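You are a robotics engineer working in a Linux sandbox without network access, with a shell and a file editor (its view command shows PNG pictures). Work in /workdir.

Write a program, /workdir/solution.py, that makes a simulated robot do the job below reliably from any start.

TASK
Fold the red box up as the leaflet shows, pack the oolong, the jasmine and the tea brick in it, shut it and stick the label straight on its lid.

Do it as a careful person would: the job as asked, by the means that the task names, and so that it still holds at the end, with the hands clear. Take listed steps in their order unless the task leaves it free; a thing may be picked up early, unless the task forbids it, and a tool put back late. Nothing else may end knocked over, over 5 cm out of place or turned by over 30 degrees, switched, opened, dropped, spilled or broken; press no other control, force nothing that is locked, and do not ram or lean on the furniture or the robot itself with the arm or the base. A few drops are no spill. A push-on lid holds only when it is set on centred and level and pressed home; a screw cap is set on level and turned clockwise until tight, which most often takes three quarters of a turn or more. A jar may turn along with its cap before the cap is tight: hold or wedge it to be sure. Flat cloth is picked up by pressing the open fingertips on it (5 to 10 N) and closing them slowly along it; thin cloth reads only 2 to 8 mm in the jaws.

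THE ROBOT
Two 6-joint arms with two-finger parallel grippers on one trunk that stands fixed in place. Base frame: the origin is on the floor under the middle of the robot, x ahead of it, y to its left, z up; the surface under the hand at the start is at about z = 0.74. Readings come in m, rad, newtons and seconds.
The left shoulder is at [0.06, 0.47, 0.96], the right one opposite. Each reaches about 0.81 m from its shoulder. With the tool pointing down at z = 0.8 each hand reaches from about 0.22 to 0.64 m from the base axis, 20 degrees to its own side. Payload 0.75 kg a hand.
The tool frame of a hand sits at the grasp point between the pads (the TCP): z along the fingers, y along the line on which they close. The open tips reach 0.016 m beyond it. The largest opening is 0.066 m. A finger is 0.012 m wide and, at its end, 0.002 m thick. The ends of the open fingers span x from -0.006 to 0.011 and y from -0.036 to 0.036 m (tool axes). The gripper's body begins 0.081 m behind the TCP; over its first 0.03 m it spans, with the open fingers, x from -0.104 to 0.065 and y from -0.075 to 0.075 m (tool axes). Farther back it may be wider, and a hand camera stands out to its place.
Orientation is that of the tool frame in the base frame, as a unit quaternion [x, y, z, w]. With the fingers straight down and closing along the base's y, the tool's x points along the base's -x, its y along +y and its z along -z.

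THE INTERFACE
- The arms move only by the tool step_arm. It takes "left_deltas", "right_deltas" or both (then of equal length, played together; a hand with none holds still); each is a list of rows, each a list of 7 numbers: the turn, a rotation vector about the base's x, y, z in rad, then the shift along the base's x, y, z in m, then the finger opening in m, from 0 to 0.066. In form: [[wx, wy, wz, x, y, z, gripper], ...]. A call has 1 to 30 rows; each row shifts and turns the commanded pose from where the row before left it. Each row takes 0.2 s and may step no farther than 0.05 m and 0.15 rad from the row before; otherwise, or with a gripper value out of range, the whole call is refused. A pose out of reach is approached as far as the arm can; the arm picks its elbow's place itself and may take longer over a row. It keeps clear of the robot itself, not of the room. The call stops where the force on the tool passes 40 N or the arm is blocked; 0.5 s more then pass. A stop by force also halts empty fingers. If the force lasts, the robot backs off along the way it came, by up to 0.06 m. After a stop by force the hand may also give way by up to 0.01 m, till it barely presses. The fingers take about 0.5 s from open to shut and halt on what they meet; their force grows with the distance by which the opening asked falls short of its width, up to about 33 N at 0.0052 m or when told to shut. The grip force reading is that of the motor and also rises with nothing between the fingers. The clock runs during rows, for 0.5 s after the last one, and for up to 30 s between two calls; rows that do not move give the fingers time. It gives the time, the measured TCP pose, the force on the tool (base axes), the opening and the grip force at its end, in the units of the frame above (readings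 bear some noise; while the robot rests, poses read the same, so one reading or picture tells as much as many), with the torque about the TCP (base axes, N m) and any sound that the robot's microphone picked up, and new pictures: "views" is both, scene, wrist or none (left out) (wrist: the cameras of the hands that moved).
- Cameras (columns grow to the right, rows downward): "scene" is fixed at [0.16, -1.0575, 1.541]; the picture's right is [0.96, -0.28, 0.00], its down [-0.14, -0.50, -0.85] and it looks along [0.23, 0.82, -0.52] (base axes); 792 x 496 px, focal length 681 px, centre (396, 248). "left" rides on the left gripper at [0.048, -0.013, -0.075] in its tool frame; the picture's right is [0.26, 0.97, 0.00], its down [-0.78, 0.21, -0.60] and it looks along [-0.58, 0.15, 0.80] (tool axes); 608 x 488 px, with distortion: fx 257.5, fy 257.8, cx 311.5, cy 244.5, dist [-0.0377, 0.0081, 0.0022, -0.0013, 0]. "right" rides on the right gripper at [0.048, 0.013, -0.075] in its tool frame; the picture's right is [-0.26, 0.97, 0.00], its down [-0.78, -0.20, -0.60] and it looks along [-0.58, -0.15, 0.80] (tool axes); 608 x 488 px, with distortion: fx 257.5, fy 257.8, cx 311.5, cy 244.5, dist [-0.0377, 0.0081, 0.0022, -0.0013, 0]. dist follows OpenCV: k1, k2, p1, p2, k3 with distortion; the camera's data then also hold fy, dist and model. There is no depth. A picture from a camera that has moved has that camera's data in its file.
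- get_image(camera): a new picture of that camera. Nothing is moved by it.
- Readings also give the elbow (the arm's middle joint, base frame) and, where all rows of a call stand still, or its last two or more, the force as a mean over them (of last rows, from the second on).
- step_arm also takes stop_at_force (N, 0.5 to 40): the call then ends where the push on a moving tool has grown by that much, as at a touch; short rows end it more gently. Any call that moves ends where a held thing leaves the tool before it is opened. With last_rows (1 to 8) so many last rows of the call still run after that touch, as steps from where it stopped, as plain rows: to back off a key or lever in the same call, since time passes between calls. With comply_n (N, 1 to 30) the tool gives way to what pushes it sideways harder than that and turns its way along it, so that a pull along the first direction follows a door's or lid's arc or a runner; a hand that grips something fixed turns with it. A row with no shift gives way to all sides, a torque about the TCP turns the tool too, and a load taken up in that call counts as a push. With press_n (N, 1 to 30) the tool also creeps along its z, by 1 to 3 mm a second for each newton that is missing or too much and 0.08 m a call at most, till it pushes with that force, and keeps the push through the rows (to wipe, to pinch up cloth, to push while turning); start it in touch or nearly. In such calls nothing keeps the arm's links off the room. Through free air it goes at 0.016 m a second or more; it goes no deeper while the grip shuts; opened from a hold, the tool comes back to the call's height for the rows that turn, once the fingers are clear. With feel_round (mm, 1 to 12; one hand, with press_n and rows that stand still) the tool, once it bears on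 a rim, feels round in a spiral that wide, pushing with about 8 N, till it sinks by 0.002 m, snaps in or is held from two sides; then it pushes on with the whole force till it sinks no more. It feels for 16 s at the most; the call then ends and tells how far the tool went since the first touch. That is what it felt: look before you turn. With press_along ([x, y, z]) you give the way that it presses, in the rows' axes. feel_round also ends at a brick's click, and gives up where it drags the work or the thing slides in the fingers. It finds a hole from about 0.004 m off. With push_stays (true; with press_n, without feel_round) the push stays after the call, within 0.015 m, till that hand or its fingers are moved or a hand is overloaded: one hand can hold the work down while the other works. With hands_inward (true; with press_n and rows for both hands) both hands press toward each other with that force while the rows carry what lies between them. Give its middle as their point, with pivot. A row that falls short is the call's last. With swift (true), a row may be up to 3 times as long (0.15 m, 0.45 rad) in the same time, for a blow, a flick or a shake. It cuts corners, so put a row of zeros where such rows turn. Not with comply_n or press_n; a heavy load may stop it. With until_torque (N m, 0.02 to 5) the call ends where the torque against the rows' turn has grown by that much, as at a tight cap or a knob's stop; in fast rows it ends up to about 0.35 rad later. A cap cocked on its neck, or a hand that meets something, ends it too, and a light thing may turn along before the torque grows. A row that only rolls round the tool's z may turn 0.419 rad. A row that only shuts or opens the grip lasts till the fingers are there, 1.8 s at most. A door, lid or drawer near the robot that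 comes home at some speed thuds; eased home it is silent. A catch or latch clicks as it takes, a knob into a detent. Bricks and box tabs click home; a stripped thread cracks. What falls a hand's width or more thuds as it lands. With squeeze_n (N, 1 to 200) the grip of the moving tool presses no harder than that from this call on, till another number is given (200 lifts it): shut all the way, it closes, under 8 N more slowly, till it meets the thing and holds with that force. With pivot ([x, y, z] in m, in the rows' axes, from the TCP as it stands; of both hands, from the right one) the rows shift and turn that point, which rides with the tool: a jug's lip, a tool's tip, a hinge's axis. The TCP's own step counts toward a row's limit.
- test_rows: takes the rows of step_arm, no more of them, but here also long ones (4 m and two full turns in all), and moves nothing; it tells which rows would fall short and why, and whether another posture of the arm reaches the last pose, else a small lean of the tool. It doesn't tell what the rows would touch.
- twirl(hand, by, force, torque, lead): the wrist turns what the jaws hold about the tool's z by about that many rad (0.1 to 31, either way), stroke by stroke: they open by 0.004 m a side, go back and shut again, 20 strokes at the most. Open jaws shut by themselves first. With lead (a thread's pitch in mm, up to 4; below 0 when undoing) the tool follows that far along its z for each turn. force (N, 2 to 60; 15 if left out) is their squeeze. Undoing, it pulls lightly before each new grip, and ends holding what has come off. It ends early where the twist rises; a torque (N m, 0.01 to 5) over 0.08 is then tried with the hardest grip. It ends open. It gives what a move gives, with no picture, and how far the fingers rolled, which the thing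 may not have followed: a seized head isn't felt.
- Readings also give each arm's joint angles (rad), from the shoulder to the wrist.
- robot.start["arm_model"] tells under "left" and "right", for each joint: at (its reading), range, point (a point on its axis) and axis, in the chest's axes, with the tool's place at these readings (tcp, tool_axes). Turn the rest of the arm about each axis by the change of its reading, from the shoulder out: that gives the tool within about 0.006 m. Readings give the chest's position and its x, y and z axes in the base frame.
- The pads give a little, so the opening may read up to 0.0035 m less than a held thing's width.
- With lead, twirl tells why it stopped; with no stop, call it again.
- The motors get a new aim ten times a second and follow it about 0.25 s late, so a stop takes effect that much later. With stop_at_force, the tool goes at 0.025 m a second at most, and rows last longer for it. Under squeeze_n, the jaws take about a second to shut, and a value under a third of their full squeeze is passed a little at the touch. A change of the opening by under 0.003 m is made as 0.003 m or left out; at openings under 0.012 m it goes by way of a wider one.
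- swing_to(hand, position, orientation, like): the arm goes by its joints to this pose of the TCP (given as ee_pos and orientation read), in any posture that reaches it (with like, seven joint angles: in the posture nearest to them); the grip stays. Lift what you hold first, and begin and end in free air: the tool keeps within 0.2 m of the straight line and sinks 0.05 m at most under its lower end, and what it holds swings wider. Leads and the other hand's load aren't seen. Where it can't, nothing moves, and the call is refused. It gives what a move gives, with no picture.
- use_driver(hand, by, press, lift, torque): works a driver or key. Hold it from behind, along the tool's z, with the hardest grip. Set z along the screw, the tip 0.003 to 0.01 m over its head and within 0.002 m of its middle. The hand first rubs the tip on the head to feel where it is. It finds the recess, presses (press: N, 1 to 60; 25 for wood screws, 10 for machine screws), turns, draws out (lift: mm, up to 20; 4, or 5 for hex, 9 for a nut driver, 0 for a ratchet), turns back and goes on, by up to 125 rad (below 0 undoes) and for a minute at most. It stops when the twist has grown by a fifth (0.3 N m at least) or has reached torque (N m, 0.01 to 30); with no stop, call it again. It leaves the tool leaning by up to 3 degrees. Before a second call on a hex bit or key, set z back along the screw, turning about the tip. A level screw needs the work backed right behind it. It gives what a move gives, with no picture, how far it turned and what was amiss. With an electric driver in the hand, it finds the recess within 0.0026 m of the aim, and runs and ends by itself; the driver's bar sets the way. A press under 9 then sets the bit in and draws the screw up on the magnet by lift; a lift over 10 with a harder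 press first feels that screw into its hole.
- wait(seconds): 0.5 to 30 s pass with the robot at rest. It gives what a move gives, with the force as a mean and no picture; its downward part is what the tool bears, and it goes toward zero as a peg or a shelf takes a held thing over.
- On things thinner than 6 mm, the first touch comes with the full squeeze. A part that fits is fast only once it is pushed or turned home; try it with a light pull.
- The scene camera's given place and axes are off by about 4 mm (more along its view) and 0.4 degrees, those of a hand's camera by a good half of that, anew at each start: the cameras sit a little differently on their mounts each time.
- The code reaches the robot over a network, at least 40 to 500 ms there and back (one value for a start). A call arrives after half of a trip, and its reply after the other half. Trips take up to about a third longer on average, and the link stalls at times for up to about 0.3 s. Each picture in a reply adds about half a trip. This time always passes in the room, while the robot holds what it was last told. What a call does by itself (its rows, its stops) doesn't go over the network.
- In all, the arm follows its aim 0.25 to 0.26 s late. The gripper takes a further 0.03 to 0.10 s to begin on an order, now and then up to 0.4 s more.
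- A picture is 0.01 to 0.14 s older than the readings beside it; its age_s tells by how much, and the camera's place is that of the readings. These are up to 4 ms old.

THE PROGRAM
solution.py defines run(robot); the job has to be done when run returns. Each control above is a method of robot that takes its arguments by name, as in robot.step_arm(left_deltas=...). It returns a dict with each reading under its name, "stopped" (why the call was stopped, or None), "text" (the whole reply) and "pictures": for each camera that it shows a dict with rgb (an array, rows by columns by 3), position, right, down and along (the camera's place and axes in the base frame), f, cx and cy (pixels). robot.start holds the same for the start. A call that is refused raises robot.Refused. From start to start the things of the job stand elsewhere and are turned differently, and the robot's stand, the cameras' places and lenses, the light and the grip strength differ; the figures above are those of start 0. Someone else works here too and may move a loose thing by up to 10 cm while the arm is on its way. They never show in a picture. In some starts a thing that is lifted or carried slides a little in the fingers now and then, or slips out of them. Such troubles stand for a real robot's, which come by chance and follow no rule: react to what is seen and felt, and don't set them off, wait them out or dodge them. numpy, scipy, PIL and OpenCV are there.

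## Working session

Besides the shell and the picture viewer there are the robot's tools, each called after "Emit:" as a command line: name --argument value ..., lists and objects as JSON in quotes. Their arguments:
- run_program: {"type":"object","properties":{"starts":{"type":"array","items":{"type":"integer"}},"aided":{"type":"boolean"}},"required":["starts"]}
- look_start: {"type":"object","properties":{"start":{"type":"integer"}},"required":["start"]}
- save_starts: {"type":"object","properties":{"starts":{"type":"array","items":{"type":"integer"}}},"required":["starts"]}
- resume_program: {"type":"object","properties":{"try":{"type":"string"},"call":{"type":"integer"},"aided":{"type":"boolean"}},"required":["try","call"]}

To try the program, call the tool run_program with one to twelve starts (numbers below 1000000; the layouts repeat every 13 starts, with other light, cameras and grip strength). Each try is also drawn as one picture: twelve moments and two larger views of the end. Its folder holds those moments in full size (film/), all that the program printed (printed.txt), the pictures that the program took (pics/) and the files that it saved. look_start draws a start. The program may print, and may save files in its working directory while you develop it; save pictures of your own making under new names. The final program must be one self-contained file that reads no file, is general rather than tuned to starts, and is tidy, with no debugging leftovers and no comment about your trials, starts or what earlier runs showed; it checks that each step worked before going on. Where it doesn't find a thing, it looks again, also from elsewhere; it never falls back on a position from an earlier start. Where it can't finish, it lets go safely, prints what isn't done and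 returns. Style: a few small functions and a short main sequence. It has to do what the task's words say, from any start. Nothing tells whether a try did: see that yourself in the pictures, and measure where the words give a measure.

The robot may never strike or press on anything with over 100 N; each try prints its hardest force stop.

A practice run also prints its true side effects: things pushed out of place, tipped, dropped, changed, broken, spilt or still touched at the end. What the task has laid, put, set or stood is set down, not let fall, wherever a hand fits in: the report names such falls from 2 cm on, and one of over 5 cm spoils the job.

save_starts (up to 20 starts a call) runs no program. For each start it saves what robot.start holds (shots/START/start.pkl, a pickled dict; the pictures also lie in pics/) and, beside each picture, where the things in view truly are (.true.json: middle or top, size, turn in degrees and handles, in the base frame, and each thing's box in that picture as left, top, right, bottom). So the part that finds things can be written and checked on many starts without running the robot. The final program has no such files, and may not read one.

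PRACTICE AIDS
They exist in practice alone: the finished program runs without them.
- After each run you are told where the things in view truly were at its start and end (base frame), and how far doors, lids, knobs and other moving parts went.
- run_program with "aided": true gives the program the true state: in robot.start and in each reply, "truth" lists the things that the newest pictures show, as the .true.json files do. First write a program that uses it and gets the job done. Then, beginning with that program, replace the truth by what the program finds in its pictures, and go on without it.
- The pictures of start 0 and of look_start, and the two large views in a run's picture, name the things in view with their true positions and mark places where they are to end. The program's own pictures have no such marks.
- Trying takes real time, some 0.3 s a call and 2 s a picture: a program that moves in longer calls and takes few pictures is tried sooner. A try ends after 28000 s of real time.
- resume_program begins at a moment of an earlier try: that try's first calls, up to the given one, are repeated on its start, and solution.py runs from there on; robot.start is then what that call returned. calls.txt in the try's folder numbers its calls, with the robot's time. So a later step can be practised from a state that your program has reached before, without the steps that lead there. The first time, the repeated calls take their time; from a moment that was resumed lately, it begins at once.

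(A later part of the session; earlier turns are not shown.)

```bash
cd /workdir && cat job.py
```

```text
# ---------------------------------------------------------------- folding
def own(a,name): return name+a.name[0].upper()
def mark(g,tag,*arms): pass
def attempt(g,action):
    """Do something; if it goes wrong, let go with both hands."""
    try: action()
    except Failed:
        for a in g.arms: back_off(g,a)
def insist(g,what,action,done,tries=3):
    """Try an action until done says that it has worked."""
    for _ in range(tries):
        attempt(g,action)
        if done(): return
    raise Failed(what)
def pinch(g,a,pose):
    g.move({a:pose},free=False,hold=2,squeeze_n=200)
    if not .001<a.width<.006: raise Failed('the card is not between the fingers')
def lever_up(g,arms,name,edge,skew,span=56,angle=42):
    """Pin the card with one finger and roll the panel up by its edge with the other."""
    heel=np.array(edge)-(span,0); roll={a:-3.5 for a in arms}; wide=span+4; tight=(span-8)/1000
    def pose(turn,width,**k): return {a:crease_pose(a,heel,(1,0,0),(0,-1,0),skew,roll[a]+turn,width,**k) for a in arms}
    def path(way,**k): g.move({a:[w[a] for w in way] for a in arms},free=False,**k)
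    if misplaced(g,.02,7): place_blank(g)
    for a in arms: travel(g,a,pose(0,wide,lift=60)[a],[pose(k,wide)[a] for k in (0,angle)])
    see(g,*arms)
    g.move(pose(0,wide,lift=22),step=.015); see(g,*arms)
    g.move(pose(0,wide,lift=8),step=.004)
    for a in arms: g.settle(a)
    g.move(pose(0,wide,lift=1,push=11),free=False)
    for _ in range(9):
        outer=[a for a in arms if a.torque@np.cross(UP,a.dir(1,0,0))<.25]
        if not outer: break
        for a in outer: roll[a]+=.6
        g.move(pose(0,wide,lift=1,push=11),free=False)
    path([pose(k,span,lift=1,push=11,grip=tight) for k in (0,0,0,0,0,.5,1,2,4)],squeeze_n=6)
    path([pose(angle,span-3,lift=1,push=11,grip=tight)],turn=.06,squeeze_n=7,hold=3); g.dwell(6); mark(g,'levered',*arms)
    path([pose(angle*.6,span-2,lift=1,push=8,grip=tight)],turn=.1)
    path([pose(angle*.6,wide,lift=k) for k in (2,6,30)],step=.012,squeeze_n=200)
    g.move(pose(0,wide,lift=60),step=.02,turn=.14)
    g.ang.update({own(a,name):15 for a in arms})
CREASES={'inner':((201,-25),14),'fear':((138.5,-68),12),'bear':((138.5,72),22)}
def crease(g,arms,name):
    """Bend a flat panel so that it stands off the table far enough for a finger."""
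    def flat(): return [a for a in arms if g.ang.get(own(a,name),0)<(12 if name=='inner' else 16)]
    def done(): stand_back(g,**{own(a,name):10 for a in arms}); return not flat()
    if flat(): insist(g,'a flap does not come up off the table',lambda:lever_up(g,flat(),name,*CREASES[name]),done,4)
def crease_flaps(g):
    crease(g,g.arms,'inner'); crease(g,[g.left],'fear'); crease(g,[g.left],'bear')
def hold(g,a,u,v,lean):
    travel(g,a,hold_pose(a,u,v,lean,90),[hold_pose(a,u,v,lean)]); see(g,a)
    g.move({a:hold_pose(a,u,v,lean,8)},step=.015); g.move({a:hold_pose(a,u,v,lean,0,11)},free=False)
def let_go(g,a):
    p,R=a.tip(a.aim); g.move({a:[(p+UP*.002,R),(p+UP*.09,R)]},free=False,step=.02); rest(g,a)
def wall_names(a,v): return ('back',own(a,'bear')) if v>0 else ('front',own(a,'fear'))
def lift_wall(g,v):
    """Take a long wall by its ear and bend it part of the way up."""
    a,b=g.arms; name,ear=wall_names(a,v); top=64 if v>0 else 53
    crease(g,[a],ear[:-1])
    if misplaced(g,.025,8 if v>0 else 5): place_blank(g)
    hold(g,b,-5,10*v,(-25,20,0))
    def beside(out,up): return shifted(low_pose(a,v,0,.044),a.dir(1,0,0)*out+UP*up)
    travel(g,a,beside(.035,.04),[low_pose(a,v,w,0) for w in (0,30,top)]); see(g,a,**{ear:4})
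    g.move({a:beside(.028,.012)},step=.012); see(g,a,**{ear:4})
    g.move({a:beside(.026,.005)},step=.008); g.settle(a); g.move({a:beside(.002,.005)},free=False,step=.005); pinch(g,a,low_pose(a,v,0,0))
    g.move({a:[low_pose(a,v,w,0) for w in np.linspace(0,top,5)]},free=False,turn=.08); g.dwell(6); mark(g,'lifted',b)
    g.move({a:low_pose(a,v,top*.62,0)},free=False,turn=.08)
    g.move({a:low_pose(a,v,top*.62,.04)},free=False,hold=1); g.move({a:low_pose(a,v,top*.62,.04,55)},step=.015)
    g.ang[name]=top*.5; g.ang[ear]=24; let_go(g,b)
def turn_wall(g,v):
    """Take the half raised wall by its ear and bend it far over, so that it springs back to upright."""
    a,b=g.arms; name,ear=wall_names(a,v); first=np.clip(g.ang[name]+22,50,90); way=[w for w,_ in OVER if w>first+8]
    if misplaced(g,.04,15): place_blank(g)
    hold(g,b,*((-5,10,(-25,20,0)) if v>0 else (0,-5,(-40,19,128))))
    travel(g,a,high_pose(a,v,first+6,.056,55),[high_pose(a,v,w,0) for w in way]); see(g,a,**{name:4,ear:4})
    g.move({a:high_pose(a,v,first,.056,20)},step=.012); see(g,a,**{name:4,ear:4})
    g.move({a:high_pose(a,v,first,.056)},step=.008); pinch(g,a,high_pose(a,v,first+6,0))
    g.ang[name]=first+6; let_go(g,b)
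    g.move({a:[high_pose(a,v,w,0,push=4) for w in way]},free=False,turn=.09); g.dwell(25); mark(g,'over',b)
    g.move({a:[high_pose(a,v,w,0) for w,_ in OVER[:1:-1]]},free=False,turn=.12)
    g.move({a:high_pose(a,v,90,.05)},free=False,hold=1); g.move({a:high_pose(a,v,90,.05,60)},step=.015)
    g.ang[name]=80; g.ang[ear]=0
def raise_walls(g):
    for action,v,least in ((lift_wall,-1,16),(lift_wall,1,16),(turn_wall,1,68),(turn_wall,-1,68)):
        name,ear=wall_names(g.left,v)
        def done():
            wall=stand_back(g,**{name:10,ear:6})[0]
            if wall<8 and g.ang[ear]<21: g.ang[ear]=0
            return wall>least
        if g.ang.get(name,0)<=least: insist(g,f'the {name} wall does not come up',lambda:action(g,v),done)
    g.goal=work_place(g,.062,-1.645)
def sweep(g,a,poses,limit=6):
    """Push along the poses with as much force as it takes to keep up with them."""
    force=0
    for p,R,grip,n in poses:
        for _ in range(3):
            g.move({a:(p,R,grip,n*force)},free=False,step=.012)
            J=levers(a.side,a.q)@n; lag=-a.error()@n
            force=float(np.clip(force+lag/(J@(J/STIFF)),0,limit))
            if lag<.005: break
def push_round(g,a,poses,name,**free):
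    """Push a flap far round with closed fingertips, so that it springs back to a right angle."""
    def path(): return poses(-40,0,25,50,75,95,115,132,146,146)
    travel(g,a,backed(path()[0],.055),path())
    if free: see(g,a,**free)
    first,*arc=path()
    g.move({a:first[:3]},step=.009); sweep(g,a,arc); g.dwell(8); mark(g,name,a)
    g.ang[name]=82 if np.linalg.norm(a.error())<.022 else 45
    way=[p[:3] for p in poses(130,110,90,70,55)]
    g.move({a:way+[backed(way[-1],.06)]},free=False,step=.012)
def loose(g,*walls): return {} if g.locked else dict.fromkeys(walls,5)
def hold_rim(g,a):
    """Take the front wall between the pads, set it upright and by it draw the box to the work place."""
    travel(g,a,rim_pose(a,g.ang['front'],.04,55),[rim_pose(a,90,0)]); see(g,a,**loose(g,'front')); wall=g.ang['front']
    g.move({a:rim_pose(a,wall,.04)},step=.012); g.settle(a); pinch(g,a,rim_pose(a,wall,0))
    g.x[36:]=g.goal; g.ang['front']=90; g.loosen(.004,.03)
    g.move({a:rim_pose(a,90,0,2)},free=False,step=.01,turn=.05); g.settle(a); g.move({a:rim_pose(a,90,0,0,5)},free=False); mark(g,'rim')
def release_rim(g,a):
    g.move({a:[rim_pose(a,90,0),rim_pose(a,86,.036),rim_pose(a,86,.036)]},free=False); g.move({a:rim_pose(a,86,.036,55)},step=.015)
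def centre_box(g):
    """Bring the open box back to the middle of both hands' reach if it has strayed."""
    def draw(): hold_rim(g,g.left); release_rim(g,g.left)
    def done(): stand_back(g,**loose(g,'front','back')); return not misplaced(g,.012,4)
    if misplaced(g,.012,4): insist(g,'the box does not slide back',draw,done)
def fold_ear_pair(g,a):
    b=g.other(a); hold_rim(g,b)
    for v in (1,-1):
        wall,ear=wall_names(a,v)
        if g.ang.get(ear,0)<68: push_round(g,a,lambda *angles:ear_poses(a,v,angles,EAR_LEAN[v]),ear,**{ear:5,wall:3})
    release_rim(g,b)
def fold_ears(g):
    for a in g.arms:
        free={own(a,'bear'):12,own(a,'fear'):12,'back':6,'front':6}
        insist(g,'an ear does not fold in',lambda:fold_ear_pair(g,a),lambda:min(stand_back(g,**free)[:2])>=68)
def hold_lid(g,a):
    """Take the lid by its edge, set it upright and press the box on the table."""
    travel(g,a,lid_pose(a,g.ang['back'],.05,75),[lid_pose(a,90,0)]); see(g,a,**loose(g,'back')); wall=g.ang['back']+g.ang.get('lid',0)*.4
    g.move({a:lid_pose(a,wall,.05)},step=.015); g.settle(a); pinch(g,a,lid_pose(a,wall,0))
    g.move({a:[lid_pose(a,wall,0,push=2),lid_pose(a,90,0,push=4)]},free=False,step=.008); g.ang.update(back=90,lid=0); g.loosen(.003,.02)
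def release_lid(g,a):
    g.move({a:[lid_pose(a,90,0),lid_pose(a,90,.05),lid_pose(a,90,.05)]},free=False); g.move({a:lid_pose(a,90,.05,80)},step=.015)
def side_names(a): return [own(a,n) for n in ('outer','top','inner')]
def raise_side(g,a):
    """Catch the creased inner wall and by it bend the outer wall up."""
    names=side_names(a); catch=[side_pose(a,u,z,6,w,1) for u,z,w in CATCH]; up=[side_grip(a,*k) for k in RAISE]
    travel(g,a,raised(catch[0],.05),catch+up); see(g,a,**{names[2]:4})
    g.move({a:raised(catch[0],.006)},step=.012); g.settle(a)
    g.move({a:catch},step=.005,free=False); pinch(g,a,up[0])
    g.move({a:up[1:]},free=False,step=.01); g.dwell(6); mark(g,'raised',a)
    back=side_grip(a,58,3,24); g.move({a:[side_grip(a,72,4,18),back]},free=False,step=.012)
    g.move({a:opened(back,.05)},free=False,hold=1); g.move({a:raised(opened(back,.05),.045)})
    g.ang.update(zip(names,(50,3,25)))
def fork_side(g,a):
    """Push the side wall upright with one finger and roll its top over with the other."""
    see(g,a,**dict(zip(side_names(a),(4,4,6)))); way=[fork_pose(a,*k) for k in FORK]
    travel(g,a,raised(backed(way[0],.008),.02),way); g.move({a:way[0]}); g.settle(a)
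    g.move({a:way[1:]},free=False,step=.008)
    g.move({a:[fork_pose(a,94,28,push=(-1,0,-2)),fork_pose(a,94,23,push=(-1,0,-3))]},free=False,step=.004); mark(g,'fork',a)
    g.ang.update(zip(side_names(a),(90,25,85)))
def latch_side(g,a):
    """The other hand eases the inner wall upright; then the ridge is pressed down, which sinks the tab into its slot."""
    b=g.other(a); presses=[fork_pose(a,94,20,push=(-1,0,-down)) for down in (3,6,9,12,15)]
    eased=fork_pose(a,94,g.local(a.tip()[0])[2]-13,push=(-1,0,0)); away=[fork_pose(a,96,34),fork_pose(a,102,38),fork_pose(a,150,55)]
    way=[poke_pose(b,*k) for k in POKE]; travel(g,b,raised(way[0],.03),way); see(g,b)
    way=[poke_pose(b,*k) for k in POKE]; unloaded=b.width; u=POKE[-1][0]; g.clicked=False
    g.move({b:way[:3]},free=False,step=.007); g.move({a:eased},free=False,step=.003); g.move({b:way[3:]},free=False,step=.005); mark(g,'bent',b)
    for reach in (82,85,88,91):
        while u<reach and b.width>unloaded-.0018:
            u+=3; g.move({b:poke_pose(b,u,17+(u-66)/5,2)},free=False,step=.002); mark(g,'poke',b)
        for press in presses:
            home=g.clicked; g.move({a:press},free=False,step=.003,hold=1); mark(g,'down',b)
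            if home: break
        if g.clicked or reach>90: break
        g.move({a:eased},free=False,step=.003); mark(g,'eased',b)
    g.move({b:poke_pose(b,58,21)},free=False,step=.006); mark(g,'back',b)
    if g.clicked: g.move({a:presses[-1]},free=False,step=.003,hold=2); mark(g,'home',b)
    g.move({a:[presses[0],*away]},free=False,step=.01); g.move({b:poke_pose(b,45,100)},free=False,step=.015)
    g.ang.update(zip(side_names(a),(75,70,75)))
LATCHED=(89.5,93,86)
def side_latched(g,a):
    """Look down on a side wall and see which fits it best: latched, rolled but loose, or only raised."""
    names=side_names(a); free=dict(zip(names,(8,14,14))); stand_back(g,**free,**loose(g,'front','back'))
    travel(g,a,a.pose((105,-60,130),*att(-90,2,0),OPEN)); views=[g.look(b) for b in g.arms]; rest(g,a)
    def score(angles): g.ang.update(zip(names,angles)); return g.search(views,g.x[36:],free,.008)[0]
    g.ang.update(zip(names,max((LATCHED,(52,48,55),(48,3,25)),key=score))); fit(g,views,**free)
    return g.ang[names[0]]>80
def fold_side(g,a):
    b=g.other(a); centre_box(g); hold_lid(g,b)
    if g.ang.get(own(a,'outer'),0)<30: raise_side(g,a)
    fork_side(g,a); release_lid(g,b); latch_side(g,a)
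def fold_sides(g):
    for a in g.arms[::-1]:
        if a.name in g.locked: continue
        insist(g,f'the {a.name} wall does not latch',lambda:fold_side(g,a),lambda:side_latched(g,a),4)
        g.ang.update(zip(side_names(a),LATCHED),front=90,back=90); g.locked.append(a.name)
    centre_box(g)
# ---------------------------------------------------------------- shutting
def hold_tuck(g,a):
    travel(g,a,tuck_grip(a,g.ang['tuck'],.05,55),[tuck_grip(a,80,0)]); see(g,a,tuck=8); tuck=g.ang['tuck']
    g.move({a:tuck_grip(a,tuck,.05)},step=.012); g.settle(a); pinch(g,a,tuck_grip(a,tuck,0))
def release_tuck(g,a):
    tuck=g.ang['tuck']; g.move({a:[tuck_grip(a,tuck,.05)]*2},free=False); g.move({a:tuck_grip(a,tuck,.05,60)})
def push_tuck(g):
    L,R=g.arms; hold_lid(g,R)
    push_round(g,L,lambda *angles:flap_poses(L,'tuck',(25,236),angles,TUCK_LEAN),'tuck'); release_lid(g,R)
def push_wing(g,a):
    b=g.other(a); hold_tuck(g,b)
    push_round(g,a,lambda *angles:flap_poses(a,'wingR',(117,166),angles,WING_LEAN),own(a,'wing')); rest(g,a); release_tuck(g,b)
def fold_flaps(g):
    """The tuck flap first, since the lid is then held by it for the wings."""
    pushes={'tuck':lambda:push_tuck(g),'wingL':lambda:push_wing(g,g.left),'wingR':lambda:push_wing(g,g.right)}
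    for name,push in pushes.items():
        def done(): stand_back(g,tuck=12,lid=6); return g.ang.get(name,0)>=60
        if g.ang.get(name,0)<60: insist(g,'a flap of the lid does not fold in',push,done)
def crease_lid(g):
    """Pinch both wings flat, so that they stay in, and by them fold the lid most of the way down and back."""
    fold_flaps(g); lid=g.ang.get('lid',0)
    def both(*k,**kw): return {a:corner_pose(a,*k,**kw) for a in g.arms}
    def pinched(lid,push=0.): return {a:(p[0],p[1],0.,p[3]) for a,p in both(lid,11.5,26,push=push).items()}
    for a in g.arms: travel(g,a,corner_pose(a,lid,45,away=50),[corner_pose(a,k,10,22) for k in (0,35,70)])
    g.move(both(lid,45),step=.012)
    for a in g.arms: g.settle(a)
    g.move(both(lid,19,29),free=False,step=.005)
    g.move(pinched(lid),free=False,hold=6,squeeze_n=8.5); mark(g,'pinched')
    missed={own(a,'wing'):40 for a in g.arms if a.width<.003}; g.ang.update(missed)
    if missed: raise Failed('a wing is not between the fingers')
    g.move(pinched(lid,2.5),free=False); g.move(pinched(25,2.5),free=False,step=.008)
    g.move({a:[pinched(k)[a] for k in (48,72)] for a in g.arms},free=False,step=.008); mark(g,'72',g.left)
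    g.move({a:[pinched(k)[a] for k in (50,31)] for a in g.arms},free=False,step=.008)
    g.move({a:[corner_pose(a,31,22,28),corner_pose(a,30,44,38),corner_pose(a,28,48,38,away=60)] for a in g.arms},free=False,step=.01,squeeze_n=200)
    g.ang.update(lid=30,wingL=94,wingR=94)
def tuck_in(g):
    """With the other hand behind the box, bend the tuck flap in, lead it behind the front wall and press the lid down."""
    L,R=g.arms; lid=g.ang['lid']
    def go(*way,**k): g.move({L:[edge_pose(L,*w) for w in way]},free=False,step=.005,**k)
    travel(g,R,raised(stop_pose(R,12),.04),[stop_pose(R)]); g.move({R:[stop_pose(R,10),stop_pose(R)]},step=.01); g.settle(R)
    travel(g,L,edge_pose(L,lid,40,50,45),[edge_pose(L,*k) for k in ((lid,120,30),(63,120,31),(75,107,55),(90,20,62))])
    g.move({L:edge_pose(L,lid,40,50)},step=.012); g.settle(L)
    go((lid+3,122,30),hold=1); go((max(lid+4,56),122,30),(63,120,31)); mark(g,'entry',R)
    go((69,115,44),(75,107,55),hold=1); mark(g,'in',R); go((76,70,60),(77,40,62),(90,20,62))
    go((91,20,62,0,12),hold=2); mark(g,'pressed',R); go((90,20,62))
    g.move({L:edge_pose(L,90,20,62,away=60),R:[stop_pose(R,10),raised(stop_pose(R,12),.05)]},free=False)
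    g.ang.update(lid=80,tuck=90,wingL=90,wingR=90)
def shut_lid(g):
    insist(g,'the lid does not bend',lambda:crease_lid(g),lambda:stand_back(g,lid=12,tuck=6)[0]>18)
    insist(g,'the lid does not stay shut',lambda:tuck_in(g),lambda:stand_back(g,lid=20)[0]>76,2)
    g.ang['lid']=90
# ---------------------------------------------------------------- labelling
LABEL_PLACE=np.array([22.,0.,0.])
def label_error(g,view,z,pitch):
    """How far the label lies from its place on the lid, in mm and degrees; None if it is not there."""
    g.loosen(.003,.02); g.track(view); plan=plan_grid(LABEL_PLACE[:2],(65,50),1); R,t=g.box()
    points=np.dstack([plan,z-plan[...,1]*np.tan(np.radians(pitch))])@R.T/1000+t
    white=cv2.morphologyEx((sample(view.shades['pale'],view.project(points))>.6).astype(np.uint8),cv2.MORPH_OPEN,np.ones((2,2)))
    outline=max(cv2.findContours(white,cv2.RETR_EXTERNAL,cv2.CHAIN_APPROX_NONE)[0],key=cv2.contourArea,default=None)
    if outline is None or cv2.contourArea(cv2.convexHull(outline))<1900: return None
    corners=cv2.boxPoints(cv2.minAreaRect(outline))[:,::-1]; du,dv=max(np.diff(corners,axis=0),key=np.linalg.norm)
    return np.r_[corners.mean(0)-(65.5,50.5),np.degrees(wrap(2*np.arctan2(dv,du))/2)]
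def take_label(g,a):
    """Pinch the label's free edge, peel it off the feeder and bring it over the lid."""
    travel(g,a,finger_pose(a,g.things['label'][:2]+unit(homeward(a,g.things['label']))[:2]*.03,.22))
    if look_again(g,'label',[g.look(a)],.04) is None: seek(g,a,'label')
    place=g.things['label']; lid=np.r_[g.at(*LABEL_PLACE)[:2],g.x[38]]
    def poses(pitch): return [label_pose(place,.076,pitch,.03,.04),label_pose(place,.076,pitch,.03),label_pose(place,.08,pitch,0,.012),label_pose(place,.095,pitch,0,.05),label_pose(lid,.11,32,0)]
    way=poses(max((16,24,32),key=lambda pitch:min(merit(a,poses(pitch),np.zeros((0,3)),.03),14)-pitch/10))
    travel(g,a,way[0],way[1:]); g.move({a:way[1]},step=.008); g.settle(a)
    g.move({a:opened(way[1],0)},free=False,hold=3,squeeze_n=200); mark(g,'label shut',a)
    g.move({a:way[2]},free=False,step=.003); g.move({a:way[3]},free=False,step=.008)
    del g.fixed['label']; g.move({a:way[4]},step=.03)
def aim_label(g,a):
    """Hold the label square over its place, as the other hand's camera sees it; returns the hand's aim."""
    b=g.other(a); aim=LABEL_PLACE.copy(); travel(g,b,press_pose(b,10,10,130,grip=OPEN))
    for _ in range(4):
        place=np.r_[g.at(*aim[:2])[:2],g.x[38]+np.radians(aim[2])]
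        g.move({a:label_pose(place,.087,32,0)},step=.01); g.settle(a); mark(g,'label over',b)
        error=label_error(g,g.look(b),g.local(a.tip()[0])[2]-13,33)
        if error is None or np.abs(error).max()<1.5: break
        aim-=error
    return None if error is None else place
def lay_label(g,a,place):
    """Lay the label down and let go of it while the other hand pins it."""
    b=g.other(a); g.move({a:label_pose(place,.064,32,0)},step=.003,free=False); mark(g,'label laid',b)
    g.move({b:press_pose(b,-18,12,64)},step=.012); g.move({b:press_pose(b,-18,12,54,6)},step=.004,free=False)
    g.move({a:label_pose(place,.067,32,.008)},free=False,hold=3)
    out=shifted(label_pose(place,.066,32,.008),a.dir(0,-1,0)*.014)
    g.move({a:out},step=.002,free=False); g.move({a:raised(out,.06)},step=.008,free=False); rest(g,a); mark(g,'label free',a)
    g.move({b:press_pose(b,-18,12,55)},free=False); g.move({b:press_pose(b,-18,12,64)},free=False)
def dab_label(g,a):
    """Press the label on, from its middle outward."""
    for du,v in ((0,0),(0,-17),(28,-17),(28,0),(28,16),(0,16),(-28,16),(-28,0),(-28,-17)):
        u=-LABEL_PLACE[0]-du
        g.move({a:[press_pose(a,u,v,64),press_pose(a,u,v,55)]},free=False,step=.008)
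        g.move({a:press_pose(a,u,v,54,6)},free=False,hold=1); g.move({a:[press_pose(a,u,v,55),press_pose(a,u,v,64)]},free=False)
    g.move({a:press_pose(a,10,10,130,grip=OPEN)},free=False)
def stick_label(g):
    b,a=g.arms
    for _ in range(3):
        take_label(g,a); place=aim_label(g,a)
        if place is not None: break
        rest(g,a,b)
    else: raise Failed('the label does not come off the feeder')
    lay_label(g,a,place); dab_label(g,b); error=label_error(g,g.look(b),51.5,0); lid=stand_back(g,lid=8)[0]
    if error is None or np.abs(error).max()>9: raise Failed('the label is not straight in its place')
    if lid<80: raise Failed('the lid has come open')
STEPS=(('finding the things',survey),('placing the blank',place_blank),('creasing the flaps',crease_flaps),('raising the long walls',raise_walls),
       ('folding the ears in',fold_ears),('rolling the side walls in',fold_sides),('packing the tea',pack_tea),('folding the flaps of the lid',fold_flaps),
       ('shutting the lid',shut_lid),('sticking the label on',stick_label))
def persist(g,step):
    """Do a step; if it fails, let go, look at the box afresh and take it up once more."""
    try: step(g)
    except Failed:
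        for a in g.arms: back_off(g,a)
        if g.goal is not None: stand_back(g)
        step(g)
```

```bash
cd /workdir && cat geo.py scan.py shift.py
```

```text
def crease_pose(a,heel,out,cam,skew,angle,width,lift=0.,grip=None,push=0.):
    """One fingertip at heel, the other one width away on a panel that has risen by angle."""
    out,cam=np.array(out,float),np.array(cam,float); c,s=cs(angle); ck,sk=cs(skew)
    span=out*c+UP*s; normal=UP*c-out*s
    point=np.array([*heel,2.6+lift])+span*width/2+normal*4.7*abs(sk)
    return a.pose(point,normal*ck+cam*sk,cam,width/1000 if grip is None else grip,(0,0,-push))
def astride(a,panel,ang,point,slant,cam,grip,away=0.,push=(0,0,0)):
    """The fingers on either face of a panel, the tips at point, the hand lying in its plane."""
    R,t=panel_poses(ang)[panel]; c,s=cs(slant); back=R@[c,s,0]
    return a.pose(R@[*point,0]+t*1000+UP*1.3+back*away,back,cam*(R@[-s,c,0]),grip,push)
def ear_pose(a,v,wall,ear,grip,away=0.,push=(0,0,0),slant=28,point=(112,78)):
    name,panel=('back','bearR') if v>0 else ('front','fearR')
    return astride(a,panel,{name:wall,panel:ear},(point[0],v*point[1]),v*slant,-v,grip,away,push)
def att(az,tilt,roll):
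    """A hand's back and camera directions: it leans by tilt toward az; at roll 0 the camera is on its low side."""
    M=rz(np.radians(az))@ry(np.radians(tilt))@rz(np.radians(roll))
    return M[:,2],M[:,0]
def hold_pose(a,u,v,lean,lift=0.,push=0.):
    return a.pose((u,v,5+lift),*att(*lean),.004,(0,0,-push))
def ear_point(v,ear,clear=5.5,r=33,z=18):
    c,s=cs(ear)
    return (90+r*c+clear*s,v*(54-r*s+clear*c),z)
def mix(a,b,f): return np.add(a,np.subtract(b,a)*np.clip(f,0,1))
def ear_poses(a,v,angles,P):
    out=[]
    for t in angles:
        c,s=cs(t)
        out.append(a.pose(ear_point(v,t,z=P[0]),*att(*mix(P[1:4],P[4:7],t/146)),0.,(-s,-v*c,0)))
    return out
def side_pose(a,u,z,tilt,width,tip=0):
    """Across the side wall, leaning outward by tilt; u and z place the outer fingertip if tip is 1."""
    c,s=cs(tilt); d=-tip*width/2
    return a.pose((u+c*d,-22,z-s*d),(s,-.1,c),(.1*s,1,.1*c),width/1000)
def side_grip(a,outer,top,inner,width=0,r=28):
    R,t=panel_poses({'outerR':outer,'topR':top,'innerR':inner})['innerR']; u,_,z=R[:,0]*(151+r)+t*1000
    return side_pose(a,u,z+1.3,90-outer-top-inner,width)
CATCH=((208,6,46),(193,6,42),(186,13,36),(176,21,28),(164,27,18),(155,29,12))
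RAISE=((0,0,84),(30,3,55),(60,5,30),(88,5,13))
EAR_LEAN={1:(22,-5,37,124,-8,42,82),-1:(26,10,35,60,10,40,78)}
def lid_pose(a,wall,grip,away=0.,push=0.): return astride(a,'lid',{'back':wall},(68,138),28,-1,grip,away,(0,0,-push))
def rim_pose(a,wall,grip,away=0.,push=0.): return astride(a,'front',{'front':wall},(55,-88),-90,1,grip,away,(0,0,-push))
def poke_pose(a,u,z,push=0.):
    """A fingertip inside the box at u and z, reaching across to the far side wall."""
    c,s=cs(45)
    return a.pose((3*c-u,-18,z-3*s),(s,0,c),(0,1,0),.006,(-push,0,0))
def fork_pose(a,u,z,lean=66,push=(0,0,0),width=44,roll=36):
    """From outside: the lower fingertip at u and z on the side wall, the upper finger over its ridge."""
    (c,s),(cr,sr)=cs(lean),cs(roll); low,v=np.array([c,0,-s]),np.array([0,1.,0])
    return a.pose(np.array([u,-20,z])-(cr*low-sr*v)*width/2,(s,0,c),cr*v+sr*low,width/1000,push)
FORK=((175,36),(150,36),(125,37),(105,38),(95,38))
POKE=((50,75),(50,40),(54,26),(60,19),(66,17))
def flap_poses(a,panel,point,angles,leans,ang={},clear=5.5):
    """Closed fingertips that push a flap round by its printed face; the hand's attitude goes through leans."""
    out=[]; leans=np.array(leans,float)
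    for t in angles:
        R,o=panel_poses({'back':90,**ang,panel:t})[panel]
        lean=[np.interp(t,np.linspace(0,146,len(leans)),k) for k in leans.T]
        out.append(a.pose(R@[*point,-clear]+o*1000+UP*1.3,*att(*lean),0.,R[:,2]))
    return out
WING_LEAN=((10,68,90),(-40,68,130))
TUCK_LEAN=((-55,19,45),(-95,37,160))
def tuck_grip(a,tuck,grip,away=0.):
    R,o=panel_poses({'back':90,'tuck':tuck})['tuck']; back=att(-62,62,0)[0]; back=unit(back-R[:,2]*(back@R[:,2])*.6)
    return a.pose(R@[25,230,0]+o*1000+UP*1.3+back*away,back,np.cross(back,-R[:,2]),grip)
def corner_pose(a,lid,width=28,steep=33,slant=15,away=0.,push=0.):
    """Astride a wing's crease: one fingertip on the lid, the other one on the wing."""
    R,o=panel_poses({'back':90,'lid':lid})['lid']; (c,s),(ck,sk)=cs(steep),cs(slant)
    back,across=R@[c*ck,sk,-s*ck],R@[s,0,c]
    return a.pose(R@[62,174,-1.3]+o*1000+UP*1.3+across*width/2+back*away,back,np.cross(across,back),width/1000,(0,0,-push))
def edge_pose(a,lid,tuck,steep,away=0.,push=0.,inset=26):
    """Astride the tuck flap's crease: one fingertip on the lid, the other one where it bends the flap to tuck."""
    R,o=panel_poses({'back':90,'lid':lid})['lid']; (c,s),(ct,st),(ck,sk)=cs(steep),cs(tuck),cs(np.interp(lid,(25,60),(24,10)))
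    width=min((1.3+inset*st-1.3*ct)/max(-cs(tuck+steep)[0],.1),62); back,across=R@[sk,c*ck,-s*ck],R@[0,s,c]
    return a.pose(R@[-12,202-inset,-1.3]+o*1000+UP*1.3+across*width/2+back*away,back,(1,0,0),width/1000,(0,0,-push))
def held_pose(xy,z,toward,grip,lean=20):
    """The grasp of a thing that stands at xy; the hand leans toward that bearing, its camera on top."""
    c,s=cs(lean); out=np.array([np.cos(toward),np.sin(toward),0]); back=UP*c+out*s
    return np.array([*xy[:2],TABLE+z])-out*s*.006,frame(-back,UP*s-out*c),grip
SLOTS={'oolong':(42,-15),'jasmine':(3,20),'tea brick':(-45,3)}
def stop_pose(a,gap=0.): return a.pose((12,56.5+gap,38),*att(*STOP),0.)
STOP=(26,49,91)
def label_pose(place,z,pitch,grip,away=0.,depth=.008):
    """Fingers over and under the near edge of a label that lies at place (x, y, turn)."""
    M=rz(place[2]); c,s=cs(pitch); ahead=M@[0,c,-s]
    return np.array([*place[:2],TABLE+z])+M@[0,depth-.023,0]-ahead*away,frame(ahead,M@[-1,0,0]),grip
def press_pose(a,u,v,z,push=0.,grip=0.): return a.pose((u,v,z),*att(*PRESS),grip,(0,0,-push))
PRESS=(18,30,170)
def shifted(pose,by): return (pose[0]+by,*pose[1:3])
def backed(pose,d): return shifted(pose,-pose[1][:,2]*d)
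def raised(pose,d): return shifted(pose,UP*d)
def opened(pose,grip): return (*pose[:2],grip)
def homeward(a,xy): return np.array([.06-xy[0],.47*a.side-xy[1],0])
def finger_pose(a,xy,z,grip=OPEN,push=(0,0,0)):
    """Fingertips over xy; the farther off it is, the more the hand leans toward its shoulder."""
    home=homeward(a,xy); lean=np.interp(np.linalg.norm(home),(.5,.6,.68,.72,.745),(12,22,36,46,54)); c,s=cs(lean)
    return np.array([*xy[:2],TABLE+z]),frame(-UP*c-unit(home)*s,mix((-1,0,0),unit(home),(lean-25)/20)),grip,np.array(push,float)
def gaze_pose(a,x,y,z,ahead,inward,roll): return np.array([x,y*a.side,z]),frame([ahead,-a.side*inward,-1],[-np.cos(roll),a.side*np.sin(roll),0]),OPEN
def low_pose(a,v,wall,grip,away=0.):
    """The first grip on an ear; in front the hand slants no more than keeps its back off the robot's platform."""
    slant=15 if v>0 else np.interp(a.at(230,-171,0)[0],(.175,.186),(0,6))
    return ear_pose(a,v,wall,46-wall/12,grip,away,slant=slant,point=(113,80))
OVER=((56,22),(75,13),(90,5),(105,-5),(120,-14),(135,-21),(149,-27))
def high_pose(a,v,wall,grip,away=0.,push=0.): return ear_pose(a,v,wall,np.interp(wall,*zip(*OVER)),grip,away,(0,0,-push),34 if v>0 else 27,(116,84))
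# ---------------------------------------------------------------- looking round
LOOKOUTS=((.42,.14,.98,.35,.1,0),(.44,.36,.98,.35,0,0),(.27,.42,.98,-.1,0,0))
FURTHER=((.3,.2,1.,0,.2,1.),(.5,.25,1.02,.5,0,1.),(.35,.52,1.,.2,0,-.8))
CLOSE_LOOKS=((-.1,.14,.92,0,.1,.3),(-.04,.13,.87,.2,.5,1.5),(-.15,.13,.87,.6,.1,.5),(0,.15,.87,-.3,.4,1.3),(-.06,.2,.87,.1,.9,2.2))
TOP=plan_grid((.5,0),(.32,.6),.004)
def block(place,lo,hi): return grid(lo,hi,.015)@rz(place[2]).T+[place[0],place[1],TABLE]
def note(g,name,place):
    """Remember where a thing stands, also as something to keep clear of."""
    g.things[name]=place; l,w,h=SIZE[name]
    g.fixed[name]=block(place,(-l/2,-w/2,h if name=='label' else h/2),(l/2,w/2,h))
    if name=='label': g.fixed['feeder']=block(place,(-.06,0,.03),(.06,.12,.08))
def tour(g,stations):
    views=[]
    for station in stations:
        g.move({a:gaze_pose(a,*station) for a in g.arms},step=.045,joint=True)
        views+=[g.look(a) for a in g.arms]
    return views+[g.look()]
def refresh(g,views):
    for v in views: v.p,v.R=g.camera(v,g.x)
    return views
def find_blank(g):
    """Find the flat box, and tune the arms' and cameras' places by its outline. Returns the views taken."""
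    views=[g.look(a) for a in g.arms]
    for v in views: g.fit_fingers(v)
    for stations in (LOOKOUTS,FURTHER):
        views+=tour(g,stations); score,box=spot_blank(refresh(g,views))
        if score>.4: break
    else: raise Failed('no flat red box is in sight')
    g.x[36:]=box; g.P[36:,36:]=np.diag([.012,.012,.06])**2
    for v in views[::-1]: g.track(v)
    x,y=np.clip(centred(g.x[36:])[:2],(.37,-.04),(.45,.06))
    for dx,dy,*rest in CLOSE_LOOKS:
        g.move({a:gaze_pose(a,x+dx,a.side*y+dy,*rest) for a in g.arms},step=.04,joint=True)
        pair=[g.look(a) for a in g.arms]; views+=pair
        if g.match(pair,g.x[36:],{})<.6: fit(g,pair)
        else:
            for v in pair: g.track(v)
    return refresh(g,views)
def apart(g,name,plan):
    """Where in a plan the thing may be: clear of the others."""
    allowed=np.ones(plan.shape[:2],bool)
    for other,points in g.fixed.items():
        if other!=name and (other,name)!=('feeder','label'):
            allowed&=KDTree(points[:,:2]).query(plan,distance_upper_bound=.02)[0]>.012+.006*(other=='leaflet')
    return allowed
def find_thing(g,views,name):
    score,place=spot(views,name,TOP,apart(g,name,TOP))
    if score<(.55 if name=='label' else .33): return False
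    place=spot_closely(views,name,place)[1]
    if name=='label':
        wood=mosaic(views,'wood',place[:2]+turned(grid((-.03,-.09),(.03,.09),.06),place[2]).reshape(3,-1,2))[0]
        place[2]+=np.pi*(wood[:,0].mean()<wood[:,-1].mean())
    note(g,name,place)
    return True
def survey(g):
    views=find_blank(g); g.edge,g.free,foot=map_table(views)
    if len(foot): g.fixed['leaflet']=np.vstack([np.c_[foot[::3]+(back,0),np.full(len(foot[::3]),TABLE+z)] for back,z in [(z*.3,z) for z in np.arange(0,.3,.02)]+[(b,0) for b in np.arange(.1,.3,.02)]])
    for stations in ((),FURTHER):
        if stations: views+=tour(g,stations)
        missing=[name for name in ('label','oolong','tea brick','jasmine') if name not in g.things and not find_thing(g,views,name)]
        if not missing: break
    else: raise Failed('not found: '+', '.join(missing))
    g.goal=work_place(g,.08,-1.7); rest(g,*g.arms)
def rest(g,*arms):
    for a in arms:
        R=rz(g.goal[2]); back,camera=(R@(d*(-a.side,1,1)) for d in att(-20,4,5))
        travel(g,a,(np.r_[g.goal[:2],TABLE]+R@(-a.side*.185,-.045,.185),frame(-back,camera),OPEN))
def fit(g,views,**free):
    """Fit the box and the given folds to the views, searching farther afield if it is not where it was."""
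    score,box,ang=g.search(views,g.x[36:],free,.016)
    if score<.5:
        around=sorted(g.x[36:]+grid((-.11,-.11,-.4),(.11,.11,.4),.03)[::9],key=lambda b:-g.match(views,b,g.ang))
        found=max((g.search(views,b,free,.016) for b in around[:3]),key=lambda r:r[0])
        if found[0]>score+.1: score,box,ang=found
    if score<.3: raise Failed('the box is not to be seen')
    g.x[36:]=box; g.ang.update(ang); g.loosen(.004,.03)
    for v in views: g.track(v,{n:4 for n in free})
    return score
def locate(g,*arms,**free): return fit(g,[g.look(a) for a in arms or g.arms],**free)
def stand_back(g,**free):
    """Take both hands away, find the box anew and measure the given folds."""
    rest(g,*g.arms); locate(g,**free)
    return [g.ang[name] for name in free]
def see(g,*arms,**free):
    """Refine the box's place and the given folds from close by; fails if the box has been moved."""
    views=[g.look(a) for a in arms]; g.loosen(.005,.02)
    if g.match(views,g.x[36:],g.ang)<.55:
        was=g.x[36:38].copy(); fit(g,views,**free)
        if np.linalg.norm(g.x[36:38]-was)>.02: raise Failed('the box has moved')
    else:
        for v in views: g.track(v,free)
    return g.match(refresh(g,views),g.x[36:],g.ang)
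# ---------------------------------------------------------------- sliding the box
PIVOT=np.array([0,.04])
OUTLINE=np.vstack(list(CORNERS.values()))-PIVOT
WORK_ZONE=np.vstack([grid((-.345,-.065),(.345,.065),.02),grid((-.28,-.135),(.28,.145),.02),grid((-.14,.14),(.14,.25),.02)])
SOLID=np.array([p for _,_,_,poly in PANELS.values() for p in grid((-200,-100),(200,250),6) if cv2.pointPolygonTest(np.float32(poly),tuple(p),True)>15])/1000-PIVOT
def centred(box): return np.r_[box[:2]+turned(PIVOT,box[2]),box[2]]
def footprint(state): return state[:2]+turned(OUTLINE,state[2])
def room_map(g):
    """How far each place on the table is from what must not be pushed."""
    points=np.vstack([p[:,:2] for name,p in g.fixed.items() if name not in SIZE])
    return np.minimum(KDTree(points).query(PLAN)[0],PLAN[...,0]-.16).astype(np.float32)
def clearance(room,states): return sample(room,(np.array([footprint(s) for s in states])-PLAN[0,0])[...,::-1]/CELL).min(1)
def work_place(g,margin,turn):
    """Where both hands reach all of the box, with its front on the table and room for the lid and the hands."""
    room=room_map(g); feeder=g.fixed['feeder']
    def cost(box):
        x,y,_=box; beside=np.abs(feeder[np.abs(feeder[:,0]-x)<.08,1]-y).min(initial=1)
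        return (abs(x-.368)+abs(y-.032-.5*(x-.368))+10*max(0,g.edge+margin-x)+2*max(0,.33-beside)
                +10*max(0,.015-clearance(room,[centred(box)])[0]))
    return min(grid((.345,.02,turn),(.42,.056,turn),.005),key=cost)
def between(a,b): return np.linspace(a,b,int(np.linalg.norm(b[:2]-a[:2])/.012+abs(b[2]-a[2])/.1)+2)
def slide_plan(g):
    """Places of the blank's middle, with its turn, by way of which it gets to the work place untouched."""
    room=room_map(g); start,goal=centred(g.x[36:]),centred(g.goal); short=wrap(goal[2]-start[2])
    want=min(.02,*clearance(room,[start,goal]))-.002; plans=[]
    for turn in (short,short-2*np.pi*np.sign(short))[:1+(abs(short)>1.5)]:
        end=np.r_[goal[:2],start[2]+turn]; plans.append([start,end])
        for via in grid((max(.38,g.edge+.09),-.04),(.47,.1),.02):
            plans+=[[start,*(np.r_[via,start[2]+f*turn] for f in shares),end] for shares in ((0,),(.25,),(.5,),(.75,),(1,),(0,1),(.2,.8))]
    def cost(knots):
        legs=np.abs(np.diff(knots,axis=0)); states=np.vstack([between(*leg) for leg in zip(knots,knots[1:])])
        return legs[:,:2].sum()+.1*np.ceil(legs[:,2]+.01).sum()+30*max(0,want-clearance(room,states).min())
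    return min(plans,key=cost)
def pull_poses(a,track,z,grip): return [finger_pose(a,track[0],z+.07,grip),*(finger_pose(a,xy,z+.003,grip) for xy in track)]
def pull(g,tracks,z,grip,push):
    """Press the fingertips on something of height z and take it along, each hand on its own track."""
    def pose(a,xy,lift,force=(0,0,0)): return finger_pose(a,xy,z+lift,grip,force)
    g.move({a:pose(a,track[0],.011) for a,track in tracks.items()},step=.015)
    g.move({a:pose(a,track[0],.003,-UP*push) for a,track in tracks.items()},free=False,hold=1)
    g.move({a:[pose(a,q,.003,push*np.r_[.35*unit(q-p+1e-9),-1]) for p,q in zip(track,track[1:])] for a,track in tracks.items()},free=False,hold=1)
    ends={a:a.tip()[0] for a in tracks}
    g.move({a:[pose(a,p,lift) for lift in (.005,.06)] for a,p in ends.items()},free=False,step=.012)
def slide_tracks(g,start,end):
    """For each hand the way of a place on the blank that is well away from its slits and edges."""
    spots=turned(SOLID,(start[2]+end[2])/2); near=np.clip(.47-max(start[0],end[0]),-.035,0); tracks={}
    for a in g.arms:
        spot=SOLID[np.linalg.norm(spots-(near,.1*a.side),axis=1).argmin()]
        tracks[a]=[s[:2]+turned(spot,s[2]) for s in between(start,end)]
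    return tracks
def slide_blank(g,start,end):
    """One stroke with a fingertip of each hand on either side of the blank's middle."""
    tracks=slide_tracks(g,start,end)
    for a,track in tracks.items():
        over,*way=pull_poses(a,track,.002,0); travel(g,a,over,way)
    locate(g)
    if np.linalg.norm(centred(g.x[36:])[:2]-start[:2])>.015: return
    pull(g,tracks,.002,0,8)
    g.x[36:]=*(end[:2]-turned(PIVOT,end[2])),wrap(end[2])
def misplaced(g,shift,turn):
    off=g.x[36:]-g.goal
    return np.linalg.norm(off[:2])>shift or abs(wrap(off[2]))>np.radians(turn)
def make_way(g):
    """Put aside the tea that stands where the box slides or the hands work; returns the way for the box."""
    for _ in range(4):
        knots=slide_plan(g)
        swept=np.vstack([footprint(s) for leg in zip(knots,knots[1:]) for s in between(*leg)])
        if not clear_away(g,np.vstack([swept,g.goal[:2]+turned(WORK_ZONE,g.goal[2])])): return knots
        stand_back(g)
    raise Failed('the tea cannot be got out of the way')
def place_blank(g):
    for stroke in range(14):
        start,end=make_way(g)[:2]
        if not misplaced(g,.008+.0007*stroke,3+.2*stroke): return
        attempt(g,lambda:slide_blank(g,start,start+(end-start)/np.ceil(abs(end[2]-start[2])+.01))); stand_back(g)
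    raise Failed('the blank does not slide to where the hands can fold it')
```

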